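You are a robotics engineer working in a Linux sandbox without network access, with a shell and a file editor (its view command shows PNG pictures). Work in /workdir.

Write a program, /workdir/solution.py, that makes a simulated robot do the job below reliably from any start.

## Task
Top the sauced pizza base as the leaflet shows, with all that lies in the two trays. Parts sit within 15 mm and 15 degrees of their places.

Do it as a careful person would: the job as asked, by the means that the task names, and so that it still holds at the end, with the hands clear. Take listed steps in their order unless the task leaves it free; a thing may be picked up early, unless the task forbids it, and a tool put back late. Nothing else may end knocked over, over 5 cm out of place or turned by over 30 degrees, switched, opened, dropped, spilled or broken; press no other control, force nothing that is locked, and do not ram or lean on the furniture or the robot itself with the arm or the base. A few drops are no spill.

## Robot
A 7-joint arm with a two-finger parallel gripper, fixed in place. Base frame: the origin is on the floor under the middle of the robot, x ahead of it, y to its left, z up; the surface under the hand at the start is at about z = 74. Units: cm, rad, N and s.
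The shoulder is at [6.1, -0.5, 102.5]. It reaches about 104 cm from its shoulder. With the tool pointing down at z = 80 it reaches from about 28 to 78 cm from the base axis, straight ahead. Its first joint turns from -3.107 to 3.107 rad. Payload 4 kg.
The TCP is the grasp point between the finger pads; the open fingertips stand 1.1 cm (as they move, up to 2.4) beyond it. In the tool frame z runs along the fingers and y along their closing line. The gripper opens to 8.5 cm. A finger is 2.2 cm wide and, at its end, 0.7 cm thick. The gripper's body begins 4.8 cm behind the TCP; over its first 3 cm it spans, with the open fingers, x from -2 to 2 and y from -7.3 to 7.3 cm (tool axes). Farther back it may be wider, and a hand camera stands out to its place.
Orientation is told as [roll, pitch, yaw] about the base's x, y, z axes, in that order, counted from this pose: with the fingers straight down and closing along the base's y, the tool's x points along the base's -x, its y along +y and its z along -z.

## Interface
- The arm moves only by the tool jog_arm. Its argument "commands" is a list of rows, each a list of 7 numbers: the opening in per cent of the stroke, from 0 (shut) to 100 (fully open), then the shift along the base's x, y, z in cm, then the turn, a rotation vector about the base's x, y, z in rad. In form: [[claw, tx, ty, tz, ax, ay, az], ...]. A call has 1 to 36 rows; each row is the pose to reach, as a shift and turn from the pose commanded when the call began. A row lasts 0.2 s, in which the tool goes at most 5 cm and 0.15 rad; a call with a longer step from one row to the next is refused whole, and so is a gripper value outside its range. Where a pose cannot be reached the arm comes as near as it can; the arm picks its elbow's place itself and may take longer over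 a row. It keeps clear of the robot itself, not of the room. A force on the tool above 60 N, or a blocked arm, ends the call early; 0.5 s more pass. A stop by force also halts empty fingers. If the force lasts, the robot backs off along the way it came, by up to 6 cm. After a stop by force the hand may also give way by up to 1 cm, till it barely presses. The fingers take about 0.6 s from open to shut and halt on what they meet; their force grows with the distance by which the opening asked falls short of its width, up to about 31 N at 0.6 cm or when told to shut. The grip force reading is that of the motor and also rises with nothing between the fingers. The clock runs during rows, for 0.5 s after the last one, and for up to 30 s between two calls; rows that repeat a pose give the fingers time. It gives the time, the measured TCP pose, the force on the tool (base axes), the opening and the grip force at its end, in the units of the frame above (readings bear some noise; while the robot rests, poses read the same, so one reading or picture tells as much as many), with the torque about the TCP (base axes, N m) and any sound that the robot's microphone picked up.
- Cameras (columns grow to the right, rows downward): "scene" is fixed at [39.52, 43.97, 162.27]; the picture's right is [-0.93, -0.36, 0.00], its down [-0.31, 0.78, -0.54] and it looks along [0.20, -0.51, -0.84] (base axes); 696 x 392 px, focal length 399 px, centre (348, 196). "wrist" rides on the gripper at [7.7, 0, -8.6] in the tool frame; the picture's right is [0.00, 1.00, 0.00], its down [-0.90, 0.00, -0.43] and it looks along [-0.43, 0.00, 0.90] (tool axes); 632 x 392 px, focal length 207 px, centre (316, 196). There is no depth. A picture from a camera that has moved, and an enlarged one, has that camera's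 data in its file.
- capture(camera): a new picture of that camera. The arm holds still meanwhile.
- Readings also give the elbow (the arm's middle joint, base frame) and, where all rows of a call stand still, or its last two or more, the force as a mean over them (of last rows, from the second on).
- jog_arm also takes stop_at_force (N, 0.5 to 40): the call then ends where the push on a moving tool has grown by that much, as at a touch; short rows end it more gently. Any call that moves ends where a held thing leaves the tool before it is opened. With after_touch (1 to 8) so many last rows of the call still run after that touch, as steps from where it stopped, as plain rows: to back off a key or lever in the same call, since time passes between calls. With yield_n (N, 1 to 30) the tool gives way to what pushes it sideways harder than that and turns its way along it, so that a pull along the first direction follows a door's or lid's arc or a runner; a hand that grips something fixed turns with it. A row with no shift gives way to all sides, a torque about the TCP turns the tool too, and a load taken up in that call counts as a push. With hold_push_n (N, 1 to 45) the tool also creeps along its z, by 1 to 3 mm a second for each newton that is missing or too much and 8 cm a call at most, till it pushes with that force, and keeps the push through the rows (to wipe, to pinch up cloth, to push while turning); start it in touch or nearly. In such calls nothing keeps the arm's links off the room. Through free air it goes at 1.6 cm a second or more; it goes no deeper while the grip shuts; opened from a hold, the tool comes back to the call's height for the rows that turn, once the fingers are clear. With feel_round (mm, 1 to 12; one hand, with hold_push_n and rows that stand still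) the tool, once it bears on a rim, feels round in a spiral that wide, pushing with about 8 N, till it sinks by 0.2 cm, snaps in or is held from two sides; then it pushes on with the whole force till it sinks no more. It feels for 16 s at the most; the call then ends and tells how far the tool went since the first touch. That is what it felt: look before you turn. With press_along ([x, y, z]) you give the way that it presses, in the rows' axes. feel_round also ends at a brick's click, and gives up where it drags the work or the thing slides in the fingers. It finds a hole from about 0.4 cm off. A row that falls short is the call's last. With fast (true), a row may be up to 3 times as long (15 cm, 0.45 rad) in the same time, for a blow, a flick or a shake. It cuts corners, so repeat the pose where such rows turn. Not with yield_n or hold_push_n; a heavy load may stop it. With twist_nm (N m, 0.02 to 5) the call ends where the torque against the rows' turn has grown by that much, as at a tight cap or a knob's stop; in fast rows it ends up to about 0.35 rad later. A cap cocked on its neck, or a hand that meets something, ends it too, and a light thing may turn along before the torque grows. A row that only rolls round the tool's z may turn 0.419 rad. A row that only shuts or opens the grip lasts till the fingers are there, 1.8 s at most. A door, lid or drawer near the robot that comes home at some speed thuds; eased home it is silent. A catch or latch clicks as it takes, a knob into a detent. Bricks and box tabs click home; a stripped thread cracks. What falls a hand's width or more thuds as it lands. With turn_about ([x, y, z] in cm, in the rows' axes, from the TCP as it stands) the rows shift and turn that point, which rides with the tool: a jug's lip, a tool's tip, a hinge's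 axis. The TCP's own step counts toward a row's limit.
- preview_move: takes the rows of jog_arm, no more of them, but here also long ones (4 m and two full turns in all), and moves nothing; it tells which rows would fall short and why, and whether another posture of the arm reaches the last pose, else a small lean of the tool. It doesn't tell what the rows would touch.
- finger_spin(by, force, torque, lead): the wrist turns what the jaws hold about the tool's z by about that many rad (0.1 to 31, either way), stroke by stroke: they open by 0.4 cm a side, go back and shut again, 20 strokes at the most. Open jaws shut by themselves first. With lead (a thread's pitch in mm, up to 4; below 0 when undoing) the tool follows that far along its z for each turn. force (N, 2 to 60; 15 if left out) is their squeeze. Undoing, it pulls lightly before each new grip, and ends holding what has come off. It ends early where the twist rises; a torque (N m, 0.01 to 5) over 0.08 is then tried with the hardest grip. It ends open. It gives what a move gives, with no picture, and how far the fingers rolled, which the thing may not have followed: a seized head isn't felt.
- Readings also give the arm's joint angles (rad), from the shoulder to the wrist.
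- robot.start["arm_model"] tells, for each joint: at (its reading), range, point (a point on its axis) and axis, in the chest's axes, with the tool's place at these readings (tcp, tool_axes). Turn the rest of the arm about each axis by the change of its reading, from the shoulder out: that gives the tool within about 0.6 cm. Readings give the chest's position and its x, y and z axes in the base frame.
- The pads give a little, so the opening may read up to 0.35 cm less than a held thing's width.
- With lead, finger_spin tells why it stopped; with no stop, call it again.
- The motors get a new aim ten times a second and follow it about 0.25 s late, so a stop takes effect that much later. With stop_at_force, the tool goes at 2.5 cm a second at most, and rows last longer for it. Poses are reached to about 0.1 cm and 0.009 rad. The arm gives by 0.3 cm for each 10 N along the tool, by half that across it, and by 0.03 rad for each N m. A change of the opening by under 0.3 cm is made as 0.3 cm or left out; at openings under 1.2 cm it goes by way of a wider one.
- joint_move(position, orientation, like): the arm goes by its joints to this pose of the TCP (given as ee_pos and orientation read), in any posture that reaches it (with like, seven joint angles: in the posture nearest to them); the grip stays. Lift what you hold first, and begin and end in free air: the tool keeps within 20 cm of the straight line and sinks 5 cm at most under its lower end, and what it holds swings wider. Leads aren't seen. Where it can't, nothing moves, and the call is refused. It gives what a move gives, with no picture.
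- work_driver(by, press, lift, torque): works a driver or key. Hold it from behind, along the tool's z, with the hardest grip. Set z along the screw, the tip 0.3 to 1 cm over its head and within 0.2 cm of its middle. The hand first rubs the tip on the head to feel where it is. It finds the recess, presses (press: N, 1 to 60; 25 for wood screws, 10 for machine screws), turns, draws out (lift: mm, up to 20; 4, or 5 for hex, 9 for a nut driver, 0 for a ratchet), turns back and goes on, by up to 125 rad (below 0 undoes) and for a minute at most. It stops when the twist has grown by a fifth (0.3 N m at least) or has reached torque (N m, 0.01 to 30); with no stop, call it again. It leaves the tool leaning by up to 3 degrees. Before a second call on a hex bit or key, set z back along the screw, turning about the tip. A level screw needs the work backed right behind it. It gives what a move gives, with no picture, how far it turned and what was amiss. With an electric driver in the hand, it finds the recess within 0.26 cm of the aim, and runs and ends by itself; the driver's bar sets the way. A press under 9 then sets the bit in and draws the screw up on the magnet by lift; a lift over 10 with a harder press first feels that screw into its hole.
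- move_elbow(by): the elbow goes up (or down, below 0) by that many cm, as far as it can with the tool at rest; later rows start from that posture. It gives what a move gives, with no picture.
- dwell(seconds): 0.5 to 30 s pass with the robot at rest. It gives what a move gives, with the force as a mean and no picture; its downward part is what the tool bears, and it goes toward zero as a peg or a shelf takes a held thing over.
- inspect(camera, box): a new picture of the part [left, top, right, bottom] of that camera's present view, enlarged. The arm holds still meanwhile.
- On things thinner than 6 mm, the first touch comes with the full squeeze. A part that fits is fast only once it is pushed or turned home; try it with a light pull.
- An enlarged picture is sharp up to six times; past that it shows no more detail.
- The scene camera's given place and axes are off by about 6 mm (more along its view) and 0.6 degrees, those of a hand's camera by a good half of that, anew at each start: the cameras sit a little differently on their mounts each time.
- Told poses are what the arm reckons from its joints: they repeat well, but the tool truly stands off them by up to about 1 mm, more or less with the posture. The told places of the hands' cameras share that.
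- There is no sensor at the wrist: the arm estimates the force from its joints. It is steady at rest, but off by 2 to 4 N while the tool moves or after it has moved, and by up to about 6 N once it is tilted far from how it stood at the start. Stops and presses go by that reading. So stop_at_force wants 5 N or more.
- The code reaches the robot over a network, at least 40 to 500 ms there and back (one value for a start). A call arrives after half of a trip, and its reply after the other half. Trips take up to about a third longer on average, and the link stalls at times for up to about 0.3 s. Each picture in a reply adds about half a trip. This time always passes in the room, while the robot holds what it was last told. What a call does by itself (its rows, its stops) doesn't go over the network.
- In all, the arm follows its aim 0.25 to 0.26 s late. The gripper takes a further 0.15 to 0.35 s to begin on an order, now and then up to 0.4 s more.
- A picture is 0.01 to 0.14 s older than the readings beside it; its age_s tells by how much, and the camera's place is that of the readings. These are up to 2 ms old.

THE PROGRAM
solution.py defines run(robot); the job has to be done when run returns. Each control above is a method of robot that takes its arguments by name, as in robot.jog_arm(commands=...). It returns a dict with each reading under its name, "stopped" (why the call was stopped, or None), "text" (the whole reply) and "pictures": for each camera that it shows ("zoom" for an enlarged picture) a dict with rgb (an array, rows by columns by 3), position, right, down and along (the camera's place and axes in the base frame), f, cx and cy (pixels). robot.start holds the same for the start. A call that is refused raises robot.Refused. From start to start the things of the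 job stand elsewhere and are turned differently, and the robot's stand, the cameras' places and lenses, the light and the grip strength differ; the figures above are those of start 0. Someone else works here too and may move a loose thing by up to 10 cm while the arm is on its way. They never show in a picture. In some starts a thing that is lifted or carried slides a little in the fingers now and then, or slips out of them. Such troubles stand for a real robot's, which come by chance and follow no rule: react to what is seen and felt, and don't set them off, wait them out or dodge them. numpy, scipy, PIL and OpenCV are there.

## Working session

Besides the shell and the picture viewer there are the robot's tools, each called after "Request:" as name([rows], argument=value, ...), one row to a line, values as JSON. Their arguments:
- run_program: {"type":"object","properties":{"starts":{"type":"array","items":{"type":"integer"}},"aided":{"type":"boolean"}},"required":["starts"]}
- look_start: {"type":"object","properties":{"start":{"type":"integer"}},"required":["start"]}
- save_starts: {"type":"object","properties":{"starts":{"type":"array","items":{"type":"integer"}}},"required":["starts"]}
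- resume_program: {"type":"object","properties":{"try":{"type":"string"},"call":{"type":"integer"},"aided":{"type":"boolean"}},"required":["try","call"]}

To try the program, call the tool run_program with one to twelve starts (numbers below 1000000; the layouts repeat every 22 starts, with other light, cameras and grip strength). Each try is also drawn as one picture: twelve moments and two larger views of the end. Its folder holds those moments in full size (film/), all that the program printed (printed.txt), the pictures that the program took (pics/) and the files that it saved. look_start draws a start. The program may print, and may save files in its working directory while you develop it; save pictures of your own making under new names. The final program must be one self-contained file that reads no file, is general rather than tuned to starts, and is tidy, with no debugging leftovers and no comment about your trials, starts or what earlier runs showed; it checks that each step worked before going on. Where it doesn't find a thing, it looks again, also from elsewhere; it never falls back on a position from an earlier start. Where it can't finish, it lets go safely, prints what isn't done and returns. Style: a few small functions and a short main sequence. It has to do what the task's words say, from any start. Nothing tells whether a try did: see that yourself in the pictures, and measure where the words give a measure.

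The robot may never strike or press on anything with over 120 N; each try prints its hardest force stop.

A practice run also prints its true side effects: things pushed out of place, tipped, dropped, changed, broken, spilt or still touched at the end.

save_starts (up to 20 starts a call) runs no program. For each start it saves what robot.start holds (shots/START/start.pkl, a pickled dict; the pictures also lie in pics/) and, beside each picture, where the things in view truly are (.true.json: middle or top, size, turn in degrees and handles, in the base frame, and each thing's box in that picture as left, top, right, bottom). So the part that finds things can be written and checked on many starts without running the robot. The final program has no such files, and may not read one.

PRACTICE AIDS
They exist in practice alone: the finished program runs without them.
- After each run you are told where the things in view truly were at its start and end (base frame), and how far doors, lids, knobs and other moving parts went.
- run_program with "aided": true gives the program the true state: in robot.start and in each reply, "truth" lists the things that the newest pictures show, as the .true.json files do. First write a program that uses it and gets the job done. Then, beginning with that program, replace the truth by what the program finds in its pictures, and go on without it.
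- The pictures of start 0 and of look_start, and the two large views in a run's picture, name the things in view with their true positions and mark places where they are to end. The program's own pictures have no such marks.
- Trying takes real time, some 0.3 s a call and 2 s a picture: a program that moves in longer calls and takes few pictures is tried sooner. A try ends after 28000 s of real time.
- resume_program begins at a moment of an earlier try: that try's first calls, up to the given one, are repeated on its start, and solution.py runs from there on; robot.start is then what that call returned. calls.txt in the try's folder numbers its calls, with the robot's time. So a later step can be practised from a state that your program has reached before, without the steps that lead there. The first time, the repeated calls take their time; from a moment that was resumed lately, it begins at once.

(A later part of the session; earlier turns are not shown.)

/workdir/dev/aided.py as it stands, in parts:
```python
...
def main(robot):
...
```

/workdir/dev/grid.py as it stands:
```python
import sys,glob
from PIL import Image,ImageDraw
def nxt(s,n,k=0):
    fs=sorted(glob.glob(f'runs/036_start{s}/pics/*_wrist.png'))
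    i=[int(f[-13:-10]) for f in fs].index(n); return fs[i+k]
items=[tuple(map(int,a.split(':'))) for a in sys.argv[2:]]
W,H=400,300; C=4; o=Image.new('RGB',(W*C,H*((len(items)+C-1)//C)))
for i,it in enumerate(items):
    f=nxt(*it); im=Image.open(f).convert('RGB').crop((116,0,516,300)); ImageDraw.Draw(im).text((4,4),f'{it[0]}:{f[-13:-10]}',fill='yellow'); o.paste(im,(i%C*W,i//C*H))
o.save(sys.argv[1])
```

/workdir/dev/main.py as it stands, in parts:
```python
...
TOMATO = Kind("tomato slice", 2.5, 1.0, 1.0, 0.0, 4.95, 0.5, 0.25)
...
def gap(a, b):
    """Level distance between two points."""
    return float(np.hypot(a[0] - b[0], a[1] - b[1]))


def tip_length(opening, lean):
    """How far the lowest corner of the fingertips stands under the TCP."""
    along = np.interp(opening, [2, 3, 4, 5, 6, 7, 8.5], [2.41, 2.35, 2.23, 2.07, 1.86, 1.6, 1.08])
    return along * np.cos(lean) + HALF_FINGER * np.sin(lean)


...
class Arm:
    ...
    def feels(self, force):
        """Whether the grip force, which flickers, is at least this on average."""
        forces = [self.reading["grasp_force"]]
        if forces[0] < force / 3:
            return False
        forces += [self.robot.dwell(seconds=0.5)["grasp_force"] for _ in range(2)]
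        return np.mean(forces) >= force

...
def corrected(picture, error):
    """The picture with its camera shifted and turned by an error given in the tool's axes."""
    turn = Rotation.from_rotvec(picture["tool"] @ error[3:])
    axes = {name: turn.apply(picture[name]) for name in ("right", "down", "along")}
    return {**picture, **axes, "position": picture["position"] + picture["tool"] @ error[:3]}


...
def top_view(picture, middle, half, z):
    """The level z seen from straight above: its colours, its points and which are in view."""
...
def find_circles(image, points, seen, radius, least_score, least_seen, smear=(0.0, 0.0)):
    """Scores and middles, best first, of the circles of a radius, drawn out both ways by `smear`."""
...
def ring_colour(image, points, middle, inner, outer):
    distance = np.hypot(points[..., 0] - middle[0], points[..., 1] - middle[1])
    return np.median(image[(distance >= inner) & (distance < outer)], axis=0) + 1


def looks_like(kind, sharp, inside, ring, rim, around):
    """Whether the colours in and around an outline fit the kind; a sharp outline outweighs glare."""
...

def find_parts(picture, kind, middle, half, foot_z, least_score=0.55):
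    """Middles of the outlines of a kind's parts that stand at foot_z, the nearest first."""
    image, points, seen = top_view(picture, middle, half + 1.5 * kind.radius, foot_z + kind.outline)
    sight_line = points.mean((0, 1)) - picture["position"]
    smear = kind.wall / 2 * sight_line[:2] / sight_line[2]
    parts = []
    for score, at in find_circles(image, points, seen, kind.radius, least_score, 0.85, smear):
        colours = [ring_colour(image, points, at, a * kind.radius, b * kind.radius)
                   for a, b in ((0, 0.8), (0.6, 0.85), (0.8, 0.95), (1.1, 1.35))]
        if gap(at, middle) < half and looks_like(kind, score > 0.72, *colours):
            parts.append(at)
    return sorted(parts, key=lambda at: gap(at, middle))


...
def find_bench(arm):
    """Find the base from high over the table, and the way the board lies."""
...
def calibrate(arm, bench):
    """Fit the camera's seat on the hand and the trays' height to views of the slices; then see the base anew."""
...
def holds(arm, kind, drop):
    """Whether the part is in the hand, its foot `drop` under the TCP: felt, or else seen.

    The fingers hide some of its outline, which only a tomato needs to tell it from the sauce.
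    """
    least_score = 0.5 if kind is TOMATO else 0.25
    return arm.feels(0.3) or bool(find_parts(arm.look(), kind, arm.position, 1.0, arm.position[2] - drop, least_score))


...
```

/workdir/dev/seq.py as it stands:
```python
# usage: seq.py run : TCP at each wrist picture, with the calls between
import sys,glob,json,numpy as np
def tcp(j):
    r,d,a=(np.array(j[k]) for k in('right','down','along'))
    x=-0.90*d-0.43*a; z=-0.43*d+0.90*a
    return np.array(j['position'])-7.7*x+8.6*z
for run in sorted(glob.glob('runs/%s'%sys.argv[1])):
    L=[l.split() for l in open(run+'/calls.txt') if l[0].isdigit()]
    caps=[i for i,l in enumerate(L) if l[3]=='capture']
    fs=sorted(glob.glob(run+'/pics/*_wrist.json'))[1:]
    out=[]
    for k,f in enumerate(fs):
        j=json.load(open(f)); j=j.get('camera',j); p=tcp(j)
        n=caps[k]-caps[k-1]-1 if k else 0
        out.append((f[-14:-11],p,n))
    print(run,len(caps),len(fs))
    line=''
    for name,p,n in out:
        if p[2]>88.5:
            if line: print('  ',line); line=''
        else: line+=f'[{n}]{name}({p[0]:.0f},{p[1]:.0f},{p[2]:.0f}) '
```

```bash
cd /workdir; cmp solution.py dev/main.py && cmp solution.py runs/037_start221/solution.py && echo same
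python - <<'E'
import numpy as np
R={221:((58,11),[(50.9,11),(58,18.1),(58,3.8),(65.3,11),(58,11.1)],[(58.2,11.1),(65.4,11),(58.1,3.7),(58.1,18.2),(50.9,11)],[(52.5,5.3),(63.8,16.7),(52.4,16.7),(63.9,5.5)],[(58.1,11)]),
222:((58,-4),[(51,-4),(58.1,3.1),(58.2,-11.2),(65.4,-3.9),(58.1,-4)],[(58.2,-4),(65.3,-4),(58.2,-11.3),(58.1,3.1),(51.1,-4)],[(63.8,-9.5),(63.9,1.6),(52.5,1.7),(52.7,-9.8)],[(58.3,-4)]),
224:((63,-4),[(55.9,-4),(63.2,3.2),(63,-11.1),(70.4,-4.1),(63.1,-4)],[(63.1,-4),(70.4,-4.1),(63.1,-11.3),(63.2,3.1),(55.9,-4.1)],[(57.4,-9.7),(68.9,1.4),(57.5,1.7),(68.8,-9.7)],[(63.1,-4.1)]),
225:((58,11),[(50.9,11.2),(58.2,18.4),(58.1,4),(65.2,11.1),(58.1,11.2)],[(58.3,11.3),(65.5,11.2),(58.1,3.8),(58.1,18.3),(51,11.2)],[(52.6,5.5),(63.8,16.9),(52.5,16.7),(63.8,5.6)],[(58.1,11.2)]),
227:((58,1),[(51,1),(58.3,8.3),(58.1,-6.1),(65.4,1),(58.1,1)],[(58.2,.9),(65.3,1),(58.2,-6),(58.3,8.3),(51,1.1)],[(52.6,-4.6),(63.8,6.7),(52.5,6.6),(63.8,-4.6)],[(58.2,1)]),
228:((58,1),[(58.2,.9),(58.3,8.1),(51,1),(65.3,.9),(58.1,-6.2)],[(58.2,.9),(65.3,.9),(58.2,-6.1),(58.2,8.3),(50.9,1)],[(52.5,-4.6),(63.8,6.6),(52.6,6.6),(63.8,-4.8)],[(58.2,.9)]),
230:((63,1),[(55.9,1.1),(63.1,8.3),(63.2,-6.1),(70.2,1.2),(63.1,1.1)],[(63.3,1.3),(70.4,1.2),(63.3,-6.2),(63.2,8.3),(56,1.1)],[(57.7,-4.7),(68.7,6.9),(57.4,6.7),(68.9,-4.4)],[(63.2,1.1)]),
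231:((58,6),[(50.9,6),(58.1,13.2),(58.1,-1.2),(65.2,6.1),(58,6)],[(58.1,6.1),(65.3,6.1),(58.3,-1.2),(58.1,13.2),(50.7,6)],[(63.8,.4),(63.7,11.8),(52.4,11.6),(52.5,.4)],[(58.2,6)]),
233:((58,11),[(50.8,11.1),(58.1,18.3),(58,3.9),(65.2,11.1),(58.1,11.1)],[(58.2,11.2),(65.5,11.2),(58.1,3.7),(58.1,18.3),(50.9,11.2)],[(52.7,5.5),(63.7,16.9),(52.6,16.9),(63.9,5.5)],[(58,11.2)]),
235:((58,11),[(51,11),(58.2,18.2),(58.1,3.7),(65.4,10.9),(58.1,10.9)],[(58.1,11),(65.3,11),(58.1,3.8),(58.3,18.1),(51.1,11.1)],[(63.8,5.4),(63.8,16.7),(52.5,16.7),(52.5,5.4)],[(58.1,11)])}
S=np.array([(0,0),(7.2,0),(-7.2,0),(0,7.2),(0,-7.2)]);B=5.66*np.array([(1,1),(1,-1),(-1,1),(-1,-1)])
for s,(c,*ps) in R.items():
    print(s,[float(round(max(np.linalg.norm(np.array(p)-c-t,axis=1).min() for t in T),2)) for p,T in zip(ps,(S,S,B,S[:1]))])
E
python dev/seq.py '037_start*' | sed 's/\[1\]//g' | awk '/^runs/{print;next} {n=NF; if(n>=3) print "  ",$3,$4,$5,$6,$7; else print "  SHORT",$0}' | cut -c1-120 | awk '/^runs/{printf "\n%s\n",$1;next}{gsub(/\[[0-9]+\]/,"");gsub(/ +/," ");printf "%s|",$0}'
```

```text
same
221 [0.1, 0.22, 0.29, 0.1]
222 [0.22, 0.3, 0.39, 0.3]
224 [0.22, 0.22, 0.35, 0.14]
225 [0.28, 0.42, 0.31, 0.22]
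227 [0.32, 0.32, 0.27, 0.2]
228 [0.32, 0.22, 0.27, 0.22]
230 [0.22, 0.42, 0.36, 0.22]
231 [0.1, 0.3, 0.17, 0.2]
233 [0.14, 0.36, 0.39, 0.2]
235 [0.22, 0.32, 0.17, 0.1]

runs/037_start221
 028(58,33,79) | 045(58,33,79) 060(58,4,82) | 074(66,33,79) 091(58,11,82) | 104(49,33,79) 118(51,11,82) | 131(58,42,79) 146(65,11,82) | 159(49,42,79) 172(58,18,82) | 185(58,-9,80) 204(58,18,82) | 217(50,-9,80) 234(58,11,82) | 246(58,-15,80) 271(51,11,82) | 283(50,-15,80) 306(65,11,82) | 318(50,-22,80) | 329(56,-14,80) 348(58,4,82) | 359(66,-9,81) 393(64,17,83) | 404(66,-15,81) 423(52,17,83) | 435(66,-22,81) 464(64,5,83) | 480(58,-22,81) 505(52,5,83) | 516(66,42,80) 553(58,11,83) |
runs/037_start222
 028(58,18,79) | 044(58,18,79) 059(58,-11,82) | 073(66,18,79) 087(58,-4,82) | 100(50,18,79) 118(51,-4,82) | 131(58,27,79) 145(65,-4,82) | 157(50,27,79) 170(58,3,82) | 183(58,-24,80) 198(58,3,82) | 210(50,-24,80) 232(58,-4,82) | 244(58,-30,80) 263(51,-4,82) | 274(50,-30,80) 300(65,-4,82) | 312(50,-37,80) 339(58,-11,82) | 351(66,-24,81) 382(64,2,83) | 394(66,-30,81) 415(53,2,83) | 427(58,-37,81) 456(64,-10,83) | 467(66,-37,81) 494(53,-10,83) | 506(66,27,80) 525(66,27,83) | 536(67,27,80) 554(58,-4,83) |
runs/037_start224
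 028(63,18,79) | 045(63,18,79) 061(63,-11,82) | 075(71,18,79) 094(63,-4,82) | 107(54,18,79) | 119(60,19,79) 135(56,-4,82) | 147(63,27,79) 161(70,-4,82) | 173(54,27,79) 186(63,3,82) | 199(63,-24,80) 222(63,3,82) | 235(55,-24,80) 254(63,-4,82) | 266(63,-31,80) 281(56,-4,82) | 293(55,-31,80) 316(70,-4,82) | 328(55,-37,80) 349(63,-11,82) | 360(71,-24,81) 379(69,1,83) | 391(71,-31,81) 418(57,2,83) | 430(71,-37,81) 463(69,-10,83) | 479(63,-37,81) 508(57,-10,83) | 519(71,27,80) 534(63,-4,83) |
runs/037_start225
 028(58,33,79) | 043(58,33,79) | 058(58,33,79) 073(58,4,82) | 087(66,33,79) 101(58,11,82) | 114(50,33,79) 124(50,33,82) 128(51,11,82) | 141(58,42,79) 157(65,11,82) | 169(50,42,79) 177(50,42,82) | 188(49,42,79) 201(58,18,82) | 213(58,-9,80) 237(58,18,82) | 249(50,-9,80) | 260(55,-11,80) 290(58,11,82) | 301(58,-15,80) 323(51,11,82) | 334(50,-15,80) 357(65,11,82) | 369(50,-22,80) 386(58,4,82) | 398(66,-9,81) 427(64,17,83) | 438(66,-15,81) 461(53,17,83) | 473(66,-22,81) 508(64,6,83) | 524(58,-22,81) 544(52,6,83) | 556(66,42,80) 583(58,11,83) |
runs/037_start227
 028(58,23,79) | 040(56,21,79) | 057(56,21,79) 076(58,-6,82) | 089(67,23,79) 103(58,1,82) | 116(50,23,79) 134(51,1,82) | 147(58,32,79) 160(65,1,82) | 173(50,32,79) 194(58,8,82) | 207(58,-19,80) 226(58,8,82) | 238(50,-19,80) 264(58,1,82) | 276(58,-26,80) 301(51,1,82) | 313(50,-26,80) 334(66,1,82) | 346(50,-32,80) 362(58,-6,82) | 374(66,-19,81) 401(64,7,83) | 413(66,-26,81) 432(53,7,83) | 443(66,-32,81) 455(66,-32,83) 459(64,-5,83) | 475(58,-32,81) 510(53,-5,83) | 522(66,32,80) 557(58,1,83) |
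runs/037_start228
 028(58,23,79) | 041(67,23,79) | 058(67,23,79) 076(58,-6,82) | 089(50,23,79) 104(58,1,82) | 117(59,26,79) 130(51,1,82) | 143(58,32,79) 157(65,1,82) | 169(50,32,79) 182(58,8,82) | 195(58,-19,80) 219(58,8,82) | 231(50,-19,80) 259(58,1,82) | 271(58,-25,80) 294(51,1,82) | 306(50,-26,80) 325(65,1,82) | 337(50,-32,80) 355(58,-6,82) | 367(66,-19,81) 386(64,7,83) | 398(66,-26,81) 427(53,7,83) | 439(66,-32,81) 458(64,-5,83) | 473(58,-32,81) 502(53,-5,83) | 514(66,32,80) 539(58,1,83) |
runs/037_start230
 028(63,23,79) | 045(63,23,79) 061(63,-6,82) | 075(71,23,79) | 088(66,21,79) 102(63,1,82) | 115(55,23,79) 129(56,1,82) | 142(63,32,79) 155(70,1,82) | 168(55,32,79) 185(63,8,82) | 198(63,-19,80) 219(63,8,82) | 231(55,-19,80) 245(55,-19,82) | 256(55,-19,80) 275(63,1,82) | 287(63,-25,80) 319(56,1,82) | 331(55,-25,80) 352(70,1,82) | 364(55,-32,80) 387(63,-6,82) | 398(71,-19,81) 417(69,7,83) | 429(71,-25,81) 448(58,7,83) | 459(71,-32,81) 484(69,-4,83) | 500(63,-32,81) 525(58,-5,83) | 536(71,32,80) 559(63,1,83) |
runs/037_start231
 028(58,28,79) | 045(58,28,79) 063(58,-1,82) | 077(66,28,79) 092(58,6,82) | 105(50,28,79) 118(51,6,82) | 131(58,37,79) | 143(54,30,79) 161(65,6,82) | 173(50,37,79) 183(50,37,82) | 194(49,37,79) 207(58,13,82) | 219(58,-14,80) 239(58,13,82) | 251(50,-14,80) 268(58,6,82) | 280(58,-21,80) 291(58,-20,82) 296(51,6,82) | 307(50,-21,80) 333(65,6,82) | 344(50,-27,80) 363(58,-1,82) | 375(66,-14,81) 406(64,12,83) | 418(66,-21,81) 435(53,12,83) | 451(58,-27,81) 476(64,0,83) | 487(66,-27,81) 510(52,0,83) | 522(66,37,80) 540(58,6,83) |
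runs/037_start233
 028(58,33,79) | 043(58,33,79) | 058(58,33,79) 073(58,4,82) | 086(66,33,79) 100(58,11,82) | 113(49,33,79) 123(49,33,82) | 135(49,33,79) 152(51,11,82) | 165(58,42,79) 183(65,11,82) | 195(49,42,79) 208(58,18,82) | 220(58,-9,80) 240(58,18,82) | 252(50,-9,80) 272(50,-9,82) | 283(50,-9,80) 310(58,11,82) | 322(58,-15,80) 341(51,11,82) | 353(50,-15,80) 384(65,11,82) | 396(50,-22,80) 415(58,4,82) | 426(66,-9,81) 447(64,17,83) | 459(66,-15,81) 486(52,17,83) | 497(66,-22,81) 530(64,6,83) | 546(58,-22,81) 565(52,6,83) | 576(66,42,80) 601(58,11,83) |
runs/037_start235
 028(58,33,79) | 044(58,33,79) | 059(58,33,79) 074(58,4,82) | 087(67,33,79) 102(58,11,82) | 115(50,33,79) 128(51,11,82) | 141(58,42,79) 155(65,11,82) | 167(50,42,79) 183(58,18,82) | 195(58,-9,80) 215(58,18,82) | 228(50,-9,80) 256(58,11,82) | 268(58,-15,80) 293(51,11,82) | 305(50,-15,80) 326(65,11,82) | 338(50,-22,80) 357(58,4,82) | 368(66,-9,81) 400(64,17,83) | 411(66,-15,81) 441(53,17,83) | 452(58,-22,81) 467(64,5,83) | 478(66,-22,81) 509(53,5,83) | 521(66,42,80) 540(58,11,83) |
```

View /workdir/runs/037_start233/film.png

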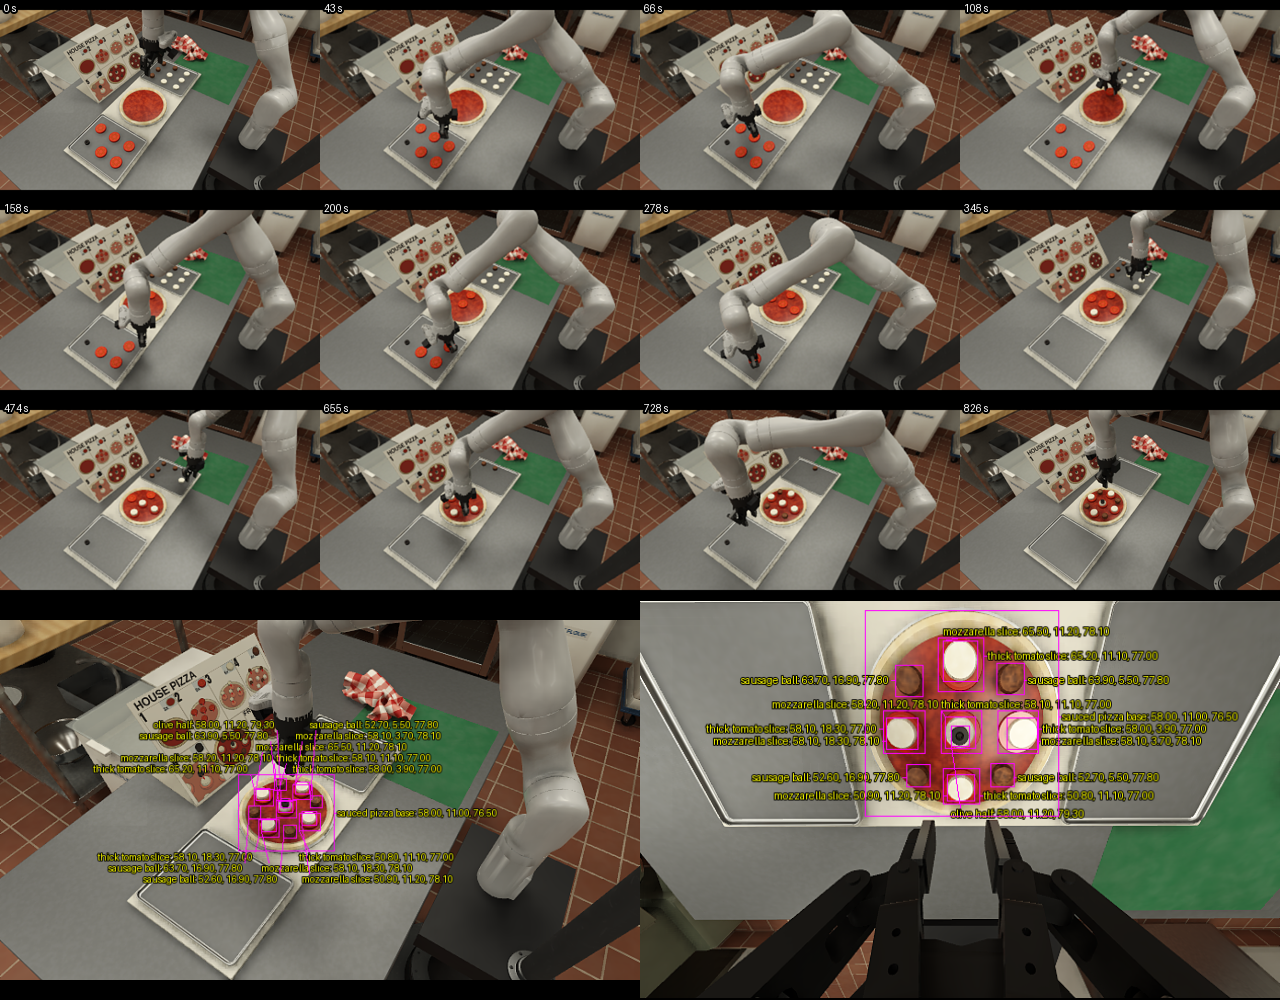

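```bash
cd /workdir; sed -i 's/036_start/037_start/' dev/grid.py; python dev/grid.py dev/g2.png 222:506 222:525 225:177 230:245 231:183 233:123 233:272 221:318; grep -n "#" solution.py | cut -c1-150; grep -n "open(\|truth\|import " solution.py
```

```text
14:# outline: height of the round edge that the camera sees; wall: height of a side that merges with
15:# the top in a picture; width: first opening tried for the grip; squeeze: grip force that carries
16:# the part; tip_gap: height of the fingertips over the part's foot.
23:# The leaflet's steps. A place lies at a distance and bearing from the base's middle and at a
24:# level over the sauce; "jaws" is the bearing of the closing line that leaves the fingers room.
43:# How near its place a part must lie when it is put down, and later on.
46:# Where to look for loose parts: ahead and to the left of the board's middle, and from what height.
70:# ---------------------------------------------------------------- the arm
170:# ---------------------------------------------------------------- seeing
300:# ---------------------------------------------------------------- the work place
483:# ---------------------------------------------------------------- picking and placing
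7:from collections import Counter, namedtuple
9:import cv2
10:import numpy as np
11:from scipy.optimize import least_squares
12:from scipy.spatial.transform import Rotation
```

View /workdir/dev/g2.png

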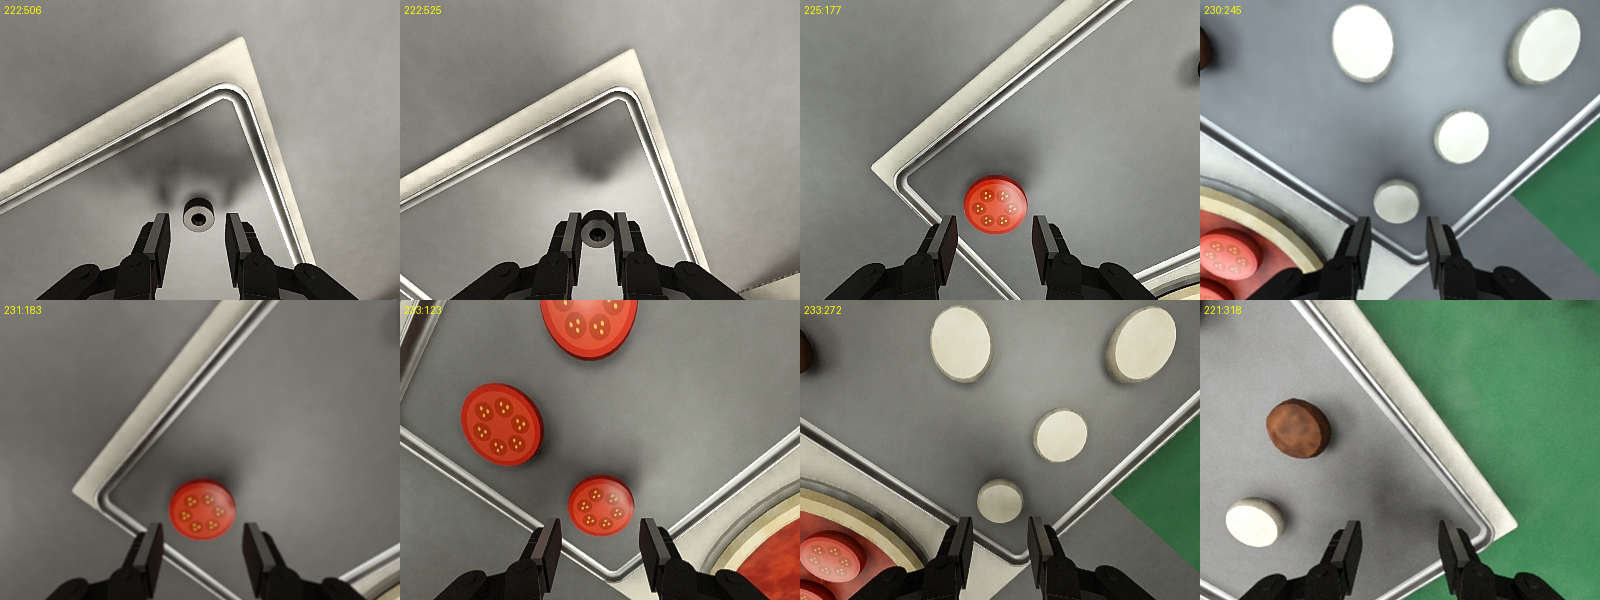

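```bash
cd /workdir
cat > dev/heldset.py <<'E'
# collect pictures taken at carry height in runs 036/037 with calibrated cameras
import sys,glob,json,pickle,numpy as np
from PIL import Image
sys.path.insert(0,'dev'); import main as M
from multiprocessing import Pool
def load(f):
    j=json.load(open(f)); p={k:np.array(v) if isinstance(v,list) else v for k,v in j.items()}
    p['rgb']=np.array(Image.open(f[:-5]+'.png').convert('RGB'))
    x=-0.9025*p['down']-0.4307*p['along']; z=-0.4307*p['down']+0.9025*p['along']
    p['tool']=np.stack([x,p['right'],z],1); p['tcp']=p['position']-7.7*x+8.6*z; p['f_']=f; return p
def one(run):
    ALL=[load(f) for f in sorted(glob.glob(run+'/pics/*_wrist.json'))[1:]]
    P=ALL[:6]
    class A:
        position=np.array([0,0,120.]); camera_error=np.zeros(6); k=0
        def move_z(s,z):pass
        def raise_elbow(s,p):pass
        def look(s): return M.corrected(P[s.k],s.camera_error)
    a=A()
    def ld(arm,*x): arm.k+=1; return arm.look()
    M.look_down=ld
    b=M.find_bench(a); M.calibrate(a,b); a.camera_error[2]-=75.84-b.tray_z
    out=[]; group=[]
    for p in ALL[6:]:
        if p['tcp'][2]>88.5:
            out+= [(q,group[2]['tcp']) for q in group[3:]] if len(group)>3 else []; group=[]
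        else: group.append(p)
    return [(M.corrected(q,a.camera_error),src) for q,src in out]
if __name__=='__main__':
    with Pool(4) as p: R=sum(p.map(one,sorted(glob.glob('runs/03[67]_start*'))),[])
    pickle.dump(R,open('dev/held.pkl','wb')); print(len(R))
E
python dev/heldset.py
cat > dev/heldchk.py <<'E'
import sys,pickle,collections,numpy as np
sys.path.insert(0,'dev'); import main as M
R=pickle.load(open('dev/held.pkl','rb'))
EMPTY={'110:110','110:220','110:354','113:128','21:095','128:113','128:139','225:177','230:245','231:183','233:123','233:272'}
def name(p): return p['f_'].split('start')[1].split('/')[0]+':'+p['f_'][-14:-11]
def items():
    runs=collections.defaultdict(list)
    for p,src in R: runs[p['f_'].split('/')[1]].append((p,src))
    for r,L in runs.items():
        last=L[-1][1]
        for p,src in L:
            z=p['tcp'][2]
            if M.gap(src,last)<1.5 and z>82.3 and p is not L[0][0]: k=M.OLIVE
            elif z>82.45: k=M.SAUSAGE
            elif src[2]>79.7 and (src[1]<last[1]-30): k=M.MOZZARELLA
            else: k=M.TOMATO
            lean=np.arccos(min(1,-p['tool'][2,2]))
            yield p,k,k.tip_gap+M.tip_length(k.width,lean)
if __name__=='__main__':
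    C=collections.Counter(); miss=collections.defaultdict(list)
    for p,k,drop in items():
        seen=bool(M.find_parts(p,k,p['tcp'],1.0,p['tcp'][2]-drop,0.5 if k is M.TOMATO else 0.25))
        e=name(p) in EMPTY; C[k.name,'empty' if e else 'held',seen]+=1
        if seen==e: miss[k.name].append(name(p))
    for k in sorted(C): print(k,C[k])
    print(dict(miss))
E
python dev/heldchk.py
```

```text
330
('mozzarella slice', 'empty', False) 4
('mozzarella slice', 'held', False) 3
('mozzarella slice', 'held', True) 103
('olive half', 'held', False) 1
('olive half', 'held', True) 20
('sausage ball', 'held', True) 85
('tomato slice', 'empty', False) 8
('tomato slice', 'held', True) 106
{'mozzarella slice': ['116:107', '119:097', '127:095'], 'olive half': ['222:525']}
```

```bash
cd /workdir; cat > dev/heldol.py <<'E'
import sys,numpy as np
sys.path.insert(0,'dev'); import main as M, heldchk as H
def cands(p,k,drop,least=0.05):
    image,points,seen=M.top_view(p,p['tcp'],1.0+1.5*k.radius,p['tcp'][2]-drop+k.outline)
    sl=points.mean((0,1))-p['position']; smear=k.wall/2*sl[:2]/sl[2]
    for score,at in M.find_circles(image,points,seen,k.radius,least,0.85,smear):
        if M.gap(at,p['tcp'])<1.0:
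            c=[M.ring_colour(image,points,at,a*k.radius,b*k.radius) for a,b in ((0,0.8),(0.6,0.85),(0.8,0.95),(1.1,1.35))]
            yield score,M.gap(at,p['tcp']),c
import collections; S=collections.defaultdict(list)
for p,k,drop in H.items():
    c=list(cands(p,k,drop)); e=H.name(p) in H.EMPTY
    S[k.name,e].append(c[0][0] if c else 0)
    if k is M.OLIVE:
        s,g,(i,r,rim,ar)=c[0]; print(H.name(p),round(s,2),round(g,2),'r/g',round(i[0]/i[1],2),'rim/around',round(rim[0]/ar[0],2),rim.round(),ar.round())
    if e: print('EMPTY',H.name(p),k.name,[(round(s,2),round(g,2)) for s,g,_ in c])
for k,v in S.items(): print(k,np.round(sorted(v)[:6],2),np.round(max(v),2))
E
python dev/heldol.py
```

```text
EMPTY 110:110 tomato slice [(np.float32(0.42), 0.25)]
EMPTY 110:220 mozzarella slice []
EMPTY 110:354 mozzarella slice []
110:610 0.61 0.23 r/g 1.12 rim/around 0.52 [17. 14. 12.] [33. 20. 17.]
EMPTY 113:128 tomato slice []
113:585 0.63 0.13 r/g 1.22 rim/around 0.2 [16. 13. 12.] [78. 39. 33.]
116:548 0.68 0.1 r/g 1.05 rim/around 0.51 [16. 12. 11.] [31. 19. 18.]
119:565 0.65 0.14 r/g 1.18 rim/around 0.24 [13. 11. 10.] [51. 27. 23.]
122:553 0.63 0.19 r/g 1.13 rim/around 0.28 [19. 16. 14.] [70. 42. 35.]
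124:564 0.53 0.03 r/g 1.26 rim/around 0.15 [16. 14. 12.] [106.  46.  39.]
127:557 0.58 0.03 r/g 1.13 rim/around 0.35 [18. 14. 13.] [51. 28. 24.]
EMPTY 128:113 tomato slice [(np.float32(0.29), 0.68)]
EMPTY 128:139 tomato slice []
128:605 0.6 0.15 r/g 1.02 rim/around 0.5 [21. 18. 18.] [42. 29. 28.]
20:542 0.61 0.24 r/g 1.14 rim/around 0.36 [19. 16. 15.] [52. 32. 28.]
EMPTY 21:095 tomato slice [(np.float32(0.39), 0.21)]
21:571 0.57 0.06 r/g 1.15 rim/around 0.37 [17. 14. 13.] [46. 25. 21.]
221:553 0.6 0.58 r/g 1.2 rim/around 0.38 [23. 18. 15.] [61. 39. 34.]
222:525 0.58 0.48 r/g 1.03 rim/around 2.72 [77. 76. 74.] [28. 26. 25.]
222:554 0.6 0.17 r/g 1.12 rim/around 0.61 [27. 20. 17.] [45. 29. 26.]
224:534 0.57 0.07 r/g 1.13 rim/around 0.51 [22. 19. 17.] [43. 27. 23.]
EMPTY 225:177 tomato slice [(np.float32(0.39), 0.97)]
225:583 0.62 0.22 r/g 1.14 rim/around 0.33 [17. 15. 13.] [51. 32. 28.]
227:557 0.66 0.11 r/g 1.07 rim/around 0.37 [22. 18. 18.] [59. 36. 32.]
228:539 0.64 0.15 r/g 1.13 rim/around 0.51 [16. 12. 11.] [30. 19. 18.]
EMPTY 230:245 mozzarella slice []
230:559 0.57 0.27 r/g 1.1 rim/around 0.36 [17. 15. 15.] [48. 29. 26.]
EMPTY 231:183 tomato slice []
231:540 0.59 0.18 r/g 1.18 rim/around 0.36 [14. 11. 10.] [40. 21. 17.]
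EMPTY 233:123 tomato slice [(np.float32(0.41), 0.37)]
EMPTY 233:272 mozzarella slice []
233:601 0.62 0.28 r/g 1.14 rim/around 0.25 [12. 10.  9.] [51. 33. 27.]
235:540 0.53 0.23 r/g 1.15 rim/around 0.29 [16. 10.  9.] [57. 31. 25.]
('tomato slice', False) [0.54 0.65 0.66 0.66 0.66 0.66] 0.84
('tomato slice', True) [0.   0.   0.   0.29 0.39 0.39] 0.42
('mozzarella slice', True) [0 0 0 0] 0
('mozzarella slice', False) [0.   0.39 0.42 0.42 0.43 0.44] 0.77
('sausage ball', False) [0.38 0.38 0.38 0.39 0.39 0.39] 0.57
('olive half', False) [0.53 0.53 0.57 0.57 0.57 0.58] 0.68
```

```bash
cd /workdir; python - <<'E'
p='dev/main.py'; s=open(p).read()
def rep(a,b):
    global s
    assert s.count(a)==1,a
    s=s.replace(a,b)
rep("def find_parts(picture, kind, middle, half, foot_z, least_score=0.55):","def find_parts(picture, kind, middle, half, foot_z, least_score=0.55, any_colour=False):")
rep("        if gap(at, middle) < half and looks_like(kind, score > 0.72, *colours):","        if gap(at, middle) < half and (any_colour or looks_like(kind, score > 0.72, *colours)):")
rep('''    The fingers hide some of its outline, which only a tomato needs to tell it from the sauce.
    """
    least_score = 0.5 if kind is TOMATO else 0.25
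    return arm.feels(0.3) or bool(find_parts(arm.look(), kind, arm.position, 1.0, arm.position[2] - drop, least_score))
''','''    Between the dark fingers its colours tell nothing, and some of its outline is hidden.
    Only a tomato needs most of it, to be told from the sauce.
    """
    if arm.feels(0.3):
        return True
    least_score = 0.5 if kind is TOMATO else 0.25
    return bool(find_parts(arm.look(), kind, arm.position, 1.0, arm.position[2] - drop, least_score, any_colour=True))
''')
open(p,'w').write(s)
E
awk 'length>120' dev/main.py | wc -l; sed -i 's/else 0.25))/else 0.25,True))/' dev/heldchk.py; python dev/heldchk.py; grep -h "EMPTY" runs/03[0-4]_*/trace.txt | wc -l;  grep -H -B2 -A1 "EMPTY" runs/034_start13/trace.txt | head -30; cat dev/build.sh; ls runs/034_start13 | head; ls runs/034_start13/pics | wc -l
```

```text
0
('mozzarella slice', 'empty', False) 4
('mozzarella slice', 'held', False) 1
('mozzarella slice', 'held', True) 105
('olive half', 'held', True) 21
('sausage ball', 'held', True) 85
('tomato slice', 'empty', False) 8
('tomato slice', 'held', True) 106
{'mozzarella slice': ['119:097']}
122
runs/034_start13/trace.txt-grip#82 True tom ask 4.95 w 5.00 F [0.9, 0.5, 1.9] z 78.15
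runs/034_start13/trace.txt-   INJECT#86 at 0.41
runs/034_start13/trace.txt:holds#90 EMPTY looked 5.0 [0.1, 0.1, 0.1] true [ 7.32  0.17 -2.79] tilt 0
runs/034_start13/trace.txt-approach#100 tom [49.94 24.01 76.79] -> [49.83 24.03 75.39] yaw 284 lean 0 true [ 0.07  0.07 -0.19] tilt 15
--
runs/034_start13/trace.txt-grip#138 True tom ask 4.95 w 4.97 F [0.7, 0.7, 1.2] z 78.12
runs/034_start13/trace.txt-   INJECT#142 at 0.50
runs/034_start13/trace.txt:holds#144 EMPTY looked 4.97 [0.7, 0.5, 0.0] true [-7.07  0.12 -2.79] tilt 0
runs/034_start13/trace.txt-approach#154 tom [61.03 28.21 76.79] -> [61.   28.08 76.38] yaw 273 lean 0 true [ 0.1   0.12 -0.78] tilt 12
--
runs/034_start13/trace.txt-grip#281 True moz ask 3.48 w 3.47 F [0.6, 0.8, 0.5] z 78.32
runs/034_start13/trace.txt-   INJECT#285 at 0.55
runs/034_start13/trace.txt:holds#289 EMPTY looked 3.47 [0.1, 0.1, 0.1] true [ 7.27  0.07 -2.09] tilt 0
runs/034_start13/trace.txt-approach#299 moz [54.1  -2.59 76.99] -> [53.87 -2.84 75.39] yaw 267 lean 0 true [0.13 0.14 0.01] tilt 0
--
runs/034_start13/trace.txt-grip#380 True moz ask 3.48 w 3.47 F [0.7, 1.1, 0.9] z 78.27
runs/034_start13/trace.txt-   INJECT#384 at 0.73
runs/034_start13/trace.txt:holds#388 EMPTY looked 3.47 [0.1, 0.1, 0.0] true [ 0.07  7.23 -2.09] tilt 0
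runs/034_start13/trace.txt-approach#398 moz [55.44 -5.83 76.99] -> [55.43 -5.66 75.79] yaw 204 lean 0 true [ 0.07  0.06 -0.29] tilt 21
--
runs/034_start13/trace.txt-grip#479 True sau ask 3.06 w 3.04 F [0.8, 0.5, 0.9] z 78.75
runs/034_start13/trace.txt-   INJECT#483 at 0.44
runs/034_start13/trace.txt:holds#485 EMPTY looked 3.04 [0.5, 1.1, 0.0] true [11.37  0.04 -3.49] tilt 0
runs/034_start13/trace.txt-approach#495 sau [61.41  3.12 78.14] -> [61.31  3.16 75.64] yaw 154 lean 0 true [0.19 0.04 0.06] tilt 107
--
runs/034_start13/trace.txt-grip#669 True oli ask 1.98 w 1.96 F [0.9, 0.7, 0.8] z 78.54
runs/034_start13/trace.txt-   INJECT#673 at 0.53
runs/034_start13/trace.txt:holds#675 EMPTY looked 1.96 [0.2, 0.7, 0.0] true [ 3.74 13.99 -4.59] tilt 0
runs/034_start13/trace.txt-approach#685 oli [61.84 24.37 76.39] -> [61.84 24.77 75.39] yaw 264 lean 0 true [0.06 0.13 0.01] tilt 0
# usage: sh dev/build.sh [drop probability] [1 = aim drops at the gap]
cd /workdir; (cat dev/main.py; sed "s/^_DROP=.*/_DROP=${1:-0}/; s/^_GAP=.*/_GAP=${2:-0}/" dev/wrap.py) > solution.py
calls.txt
film
film.png
log.pkl
pics
printed.txt
solution.py
trace.txt
276
```

```bash
cd /workdir; cat > dev/emptychk.py <<'E'
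import sys,glob,re,collections,numpy as np
sys.path.insert(0,'dev'); import main as M, heldset as HS
K={'tom':M.TOMATO,'moz':M.MOZZARELLA,'sau':M.SAUSAGE,'oli':M.OLIVE}; C=collections.Counter()
for tr in sorted(glob.glob('runs/03[0-4]_*/trace.txt')):
    run=tr[:-10]; k=None
    L=[l.split() for l in open(run+'/calls.txt') if l[0].isdigit()]
    caps=[int(l[0]) for l in L if l[3]=='capture']; fs=sorted(glob.glob(run+'/pics/*_wrist.json'))[1:]
    if len(caps)!=len(fs): continue
    for l in open(tr):
        m=re.match(r'grip#\d+ True (\w\w\w)',l)
        if m: k=K[m[1]]
        m=re.match(r'holds#(\d+) EMPTY',l)
        if m and int(m[1]) in caps:
            p=HS.load(fs[caps.index(int(m[1]))]); drop=k.tip_gap+M.tip_length(k.width,np.arccos(min(1,-p['tool'][2,2])))
            r=[bool(M.find_parts(p,k,p['tcp'],1.0,p['tcp'][2]-drop,0.5 if k is M.TOMATO else 0.25,a)) for a in (False,True)]
            C[k.name,*r]+=1
            if any(r): print(run,l.strip(),k.name,r)
for k in sorted(C): print(k,C[k])
E
python dev/emptychk.py
```

```text
runs/030_start1 holds#627 EMPTY looked 3.43 [0.9, 1.0, 0.0] true [-7.26  0.09 -2.27] tilt 180 mozzarella slice [False, True]
runs/030_start1 holds#875 EMPTY looked 2.01 [0.1, 0.1, 0.1] true [ 2.2   4.95 -3.87] tilt 140 olive half [False, True]
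runs/030_start12 holds#257 EMPTY looked 4.92 [0.7, 0.5, 0.0] true [ 0.09  0.03 -3.82] tilt 13 tomato slice [True, True]
runs/030_start12 holds#417 EMPTY looked 3.44 [0.2, 0.1, 0.0] true [ 0.03  7.34 -2.12] tilt 0 mozzarella slice [False, True]
runs/030_start12 holds#496 EMPTY looked 3.55 [0.2, 0.1, 0.0] true [ 0.14  0.04 -3.12] tilt 0 mozzarella slice [True, True]
runs/030_start12 holds#597 EMPTY looked 3.4 [1.3, 1.0, 0.0] true [ 0.21  7.2  -2.12] tilt 180 mozzarella slice [True, True]
runs/030_start12 holds#714 EMPTY looked 2.95 [0.7, 1.3, 0.0] true [11.53 -0.26 -3.52] tilt 0 sausage ball [False, True]
runs/030_start13 holds#411 EMPTY looked 3.47 [0.1, 0.0, 0.1] true [-0.04  0.18 -4.3 ] tilt 4 mozzarella slice [False, True]
runs/030_start4 holds#407 EMPTY looked 3.47 [1.1, 0.8, 0.0] true [-7.08  0.1  -2.08] tilt 0 mozzarella slice [False, True]
runs/030_start4 holds#543 EMPTY looked 2.99 [0.1, 0.2, 0.1] true [  1.87 -22.94  -3.78] tilt 0 sausage ball [False, True]
runs/030_start4 holds#560 EMPTY looked 3.13 [0.7, 0.3, 0.0] true [ 0.02  0.13 -3.78] tilt 0 sausage ball [False, True]
runs/030_start4 holds#661 EMPTY looked 2.88 [1.6, 0.5, 0.0] true [ 0.56 -7.27 -4.58] tilt 0 sausage ball [False, True]
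runs/030_start4 holds#710 EMPTY looked 2.92 [0.2, 0.1, 0.1] true [ 0.01 -0.11 -4.58] tilt 0 sausage ball [False, True]
runs/031_start11 holds#280 EMPTY looked 3.48 [0.8, 1.0, 0.0] true [-0.07  7.36 -2.22] tilt 180 mozzarella slice [False, True]
runs/031_start11 holds#585 EMPTY looked 2.96 [0.9, 1.0, 0.0] true [ 2.94 -8.47 -5.52] tilt 46 sausage ball [False, True]
runs/031_start14 holds#428 EMPTY looked 3.04 [0.1, 0.1, 0.0] true [11.31  0.11 -3.62] tilt 0 sausage ball [False, True]
runs/031_start15 holds#390 EMPTY looked 3.53 [0.2, 0.1, 0.0] true [-7.17  0.05 -2.1 ] tilt 0 mozzarella slice [False, True]
runs/031_start15 holds#452 EMPTY looked 3.46 [0.1, 0.0, 0.1] true [-1.01 -6.92 -4.3 ] tilt 25 mozzarella slice [False, True]
runs/031_start4 holds#399 EMPTY looked 3.47 [0.1, 0.1, 0.1] true [-7.14  0.01 -2.08] tilt 0 mozzarella slice [False, True]
runs/031_start4 holds#515 EMPTY looked 2.99 [0.1, 0.2, 0.1] true [  4.69 -19.77  -4.98] tilt 140 sausage ball [False, True]
runs/031_start4 holds#644 EMPTY looked 2.92 [0.2, 0.1, 0.1] true [ 3.28 -8.25 -5.08] tilt 147 sausage ball [False, True]
runs/031_start4 holds#763 EMPTY looked 1.91 [0.1, 0.0, 0.1] true [ 4.64 22.83 -4.58] tilt 90 olive half [False, True]
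runs/034_start13 holds#289 EMPTY looked 3.47 [0.1, 0.1, 0.1] true [ 7.27  0.07 -2.09] tilt 0 mozzarella slice [False, True]
runs/034_start13 holds#485 EMPTY looked 3.04 [0.5, 1.1, 0.0] true [11.37  0.04 -3.49] tilt 0 sausage ball [False, True]
runs/034_start13 holds#675 EMPTY looked 1.96 [0.2, 0.7, 0.0] true [ 3.74 13.99 -4.59] tilt 0 olive half [False, True]
runs/034_start44 holds#448 EMPTY looked 2.93 [0.1, 0.1, 0.1] true [ 12.36 -13.45  -6.4 ] tilt 107 sausage ball [False, True]
runs/034_start47 holds#170 EMPTY looked 3.47 [1.1, 0.9, 0.0] true [ -0.19 -23.72  -3.89] tilt 22 mozzarella slice [False, True]
runs/034_start47 holds#220 EMPTY looked 3.47 [0.1, 0.0, 0.1] true [-0.06  7.08 -2.19] tilt 0 mozzarella slice [False, True]
runs/034_start47 holds#460 EMPTY looked 2.99 [1.1, 0.8, 0.0] true [11.26 -0.1  -4.39] tilt 147 sausage ball [False, True]
runs/034_start47 holds#600 EMPTY looked 2.04 [0.1, 0.0, 0.1] true [ 7.84 14.05 -5.09] tilt 90 olive half [False, True]
runs/034_start47 holds#617 EMPTY looked 2.11 [1.2, 1.0, 0.0] true [-0.03 -0.3  -5.09] tilt 90 olive half [False, True]
('mozzarella slice', False, False) 25
('mozzarella slice', False, True) 11
('mozzarella slice', True, True) 2
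('olive half', False, True) 5
('sausage ball', False, False) 6
('sausage ball', False, True) 12
('tomato slice', False, False) 60
('tomato slice', True, True) 1
```

```bash
cd /workdir; cat > dev/emptychk2.py <<'E'
import sys,glob,re,collections,numpy as np
sys.path.insert(0,'dev'); import main as M, heldset as HS
K={'tom':M.TOMATO,'moz':M.MOZZARELLA,'sau':M.SAUSAGE,'oli':M.OLIVE}; S=collections.defaultdict(list)
def best(p,k,drop):
    image,points,seen=M.top_view(p,p['tcp'],1.0+1.5*k.radius,p['tcp'][2]-drop+k.outline)
    sl=points.mean((0,1))-p['position']; smear=k.wall/2*sl[:2]/sl[2]
    return max([s for s,at in M.find_circles(image,points,seen,k.radius,0.05,0.85,smear) if M.gap(at,p['tcp'])<1.0],default=0)
for tr in sorted(glob.glob('runs/03[0-4]_*/trace.txt')):
    run=tr[:-10]; k=None
    L=[l.split() for l in open(run+'/calls.txt') if l[0].isdigit()]
    caps=[int(l[0]) for l in L if l[3]=='capture']; fs=sorted(glob.glob(run+'/pics/*_wrist.json'))[1:]
    if len(caps)!=len(fs): continue
    for l in open(tr):
        m=re.match(r'grip#\d+ True (\w\w\w)',l)
        if m: k=K[m[1]]
        m=re.match(r'holds#(\d+) EMPTY',l)
        if m and int(m[1]) in caps:
            p=HS.load(fs[caps.index(int(m[1]))]); drop=k.tip_gap+M.tip_length(k.width,np.arccos(min(1,-p['tool'][2,2])))
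            S[k.name].append(best(p,k,drop))
for k,v in S.items(): print('empty',k,len(v),np.round(sorted(v)[::-1][:8],2))
E
python dev/emptychk2.py
```

```text
empty tomato slice 61 [0.6  0.43 0.41 0.39 0.39 0.38 0.38 0.37]
empty mozzarella slice 38 [0.72 0.6  0.41 0.4  0.39 0.34 0.33 0.33]
empty olive half 5 [0.66 0.63 0.58 0.43 0.42]
empty sausage ball 18 [0.54 0.47 0.39 0.37 0.36 0.34 0.32 0.32]
```

```bash
cd /workdir; cp dev/main_v7.py dev/main.py; cat > dev/dark.py <<'E'
import sys,glob,re,collections,numpy as np
sys.path.insert(0,'dev'); import main as M, heldset as HS, heldchk as H
O=M.OLIVE
def ratio(p,q=20,half=0.6):
    drop=O.tip_gap+M.tip_length(O.width,np.arccos(min(1,-p['tool'][2,2])))
    im=M.top_view(p,p['tcp'],half,p['tcp'][2]-drop+O.outline)[0]
    return np.percentile(im.max(2),q)/np.median(p['rgb'])
held=[p for p,k,d in H.items() if k is O]; empty=[p for p,k,d in H.items() if H.name(p) in H.EMPTY]; eo=[]
for tr in sorted(glob.glob('runs/03[0-4]_*/trace.txt')):
    run=tr[:-10]; k=None
    L=[l.split() for l in open(run+'/calls.txt') if l[0].isdigit()]
    caps=[int(l[0]) for l in L if l[3]=='capture']; fs=sorted(glob.glob(run+'/pics/*_wrist.json'))[1:]
    if len(caps)!=len(fs): continue
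    T=open(tr).read(); E={int(x) for x in re.findall(r'holds#(\d+) EMPTY',T)}
    for l in T.split('\n'):
        m=re.match(r'grip#(\d+) True (\w\w\w)',l)
        if m:
            k=m[2]
            if k=='oli':
                i=next((i for i,c in enumerate(caps) if c>int(m[1])),None)
                if i is not None and caps[i] not in E: held.append(HS.load(fs[i]))
        m=re.match(r'holds#(\d+) EMPTY',l)
        if m and int(m[1]) in caps: (eo if k=='oli' else empty).append(HS.load(fs[caps.index(int(m[1]))]))
for q in (10,20,30):
    print('q',q)
    for n,L,rev in (('held',held,True),('empty olive',eo,False),('empty other',empty,False)):
        v=sorted(((round(float(ratio(p,q)),2),H.name(p)) for p in L),reverse=rev); print(' ',n,len(v),v[:6])
E
python dev/dark.py
```

```text
q 10
  held 47 [(1.29, '12:987'), (0.62, '12:952'), (0.5, '1:969'), (0.12, '4:865'), (0.1, '227:557'), (0.1, '222:554')]
  empty olive 5 [(1.13, '4:822'), (1.14, '13:733'), (1.35, '47:656'), (1.39, '1:934'), (1.64, '47:674')]
  empty other 129 [(0.25, '12:040'), (0.38, '13:459'), (0.5, '13:171'), (0.53, '15:165'), (0.54, '13:150'), (0.54, '13:190')]
q 20
  held 47 [(1.3, '12:987'), (0.65, '12:952'), (0.53, '1:969'), (0.16, '4:865'), (0.12, '227:557'), (0.12, '222:554')]
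  empty olive 5 [(1.37, '47:656'), (1.41, '13:733'), (1.43, '1:934'), (1.49, '4:822'), (1.77, '47:674')]
  empty other 129 [(0.5, '13:459'), (0.51, '12:040'), (0.67, '15:165'), (0.68, '13:171'), (0.69, '15:205'), (0.73, '13:190')]
q 30
  held 47 [(1.31, '12:987'), (0.7, '12:952'), (0.55, '1:969'), (0.19, '222:525'), (0.18, '4:865'), (0.17, '47:717')]
  empty olive 5 [(1.37, '47:656'), (1.43, '13:733'), (1.54, '4:822'), (1.61, '1:934'), (1.82, '47:674')]
  empty other 129 [(0.57, '12:040'), (0.65, '13:459'), (0.78, '110:220'), (0.8, '233:272'), (0.83, '13:171'), (0.83, '230:245')]
```

```bash
cd /workdir; ls runs/03[0-4]_start12/pics/98[7]_wrist.png runs/03[0-4]_start12/pics/952_wrist.png runs/03[0-4]_start1/pics/969_wrist.png; python - <<'E'
import glob
from PIL import Image,ImageDraw
fs=sum((glob.glob(g) for g in ('runs/030_start12/pics/987_wrist.png','runs/030_start12/pics/952_wrist.png','runs/030_start1/pics/969_wrist.png')),[])
o=Image.new('RGB',(400*len(fs),300))
for i,f in enumerate(fs):
    im=Image.open(f).convert('RGB').crop((116,0,516,300)); ImageDraw.Draw(im).text((4,4),f[5:],fill='yellow'); o.paste(im,(400*i,0))
o.save('dev/g3.png')
E
grep -n "oli\|INJECT\|holds" runs/030_start12/trace.txt | tail -8 | cut -c1-150; grep -n "oli\|INJECT\|holds" runs/030_start1/trace.txt | tail -6 | cut -c1-150
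```

```text
runs/030_start1/pics/969_wrist.png
runs/030_start12/pics/952_wrist.png
runs/030_start12/pics/987_wrist.png
108:approach#929 oli [66.22 40.47 76.42] -> [66.24 41.69 75.82] yaw 245 lean 9 true [ 0.16  0.11 -0.02] tilt 0
109:grip#956 True oli ask 1.88 w 1.92 F [1.8, 2.0, 1.6] z 78.60
110:   INJECT#960 at 0.37
111:holds#962 looked 1.92 [1.7, 1.9, 0.0] true [ 5.49 20.18 -4.22] tilt 0
112:is_seated#971 False oli base [58.   10.97] true [ 5.6  20.23 -2.92] tilt 0 t=1358
113:approach#979 oli [63.57 31.64 76.42] -> [63.43 31.18 75.82] yaw 249 lean 0 true [ 0.17  0.02 -0.02] tilt 0
114:grip#986 True oli ask 2.06 w 2.08 F [1.1, 1.3, 0.8] z 78.41
115:is_seated#998 True oli base [58.1  11.03] true [-0.1  -0.13 -0.02] tilt 0 t=1395
103:   INJECT#871 at 0.95
104:holds#875 EMPTY looked 2.01 [0.1, 0.1, 0.1] true [ 2.2   4.95 -3.87] tilt 140
105:approach#885 oli [61.49 16.45 77.17] -> [61.43 16.32 76.57] yaw 197 lean 0 true [-0.03  0.08 -0.37] tilt 140
107:approach#898 oli [61.39 16.14 77.17] -> [61.38 16.06 77.07] yaw 167 lean 0 true [-0.08  0.14 -0.87] tilt 144
108:grip#903 True oli ask 2.06 w 2.01 F [2.6, 2.7, 2.2] z 79.78
109:is_seated#915 True oli base [59.18 11.46] true [-0.18 -0.06 -0.17] tilt 180 t=1278
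```

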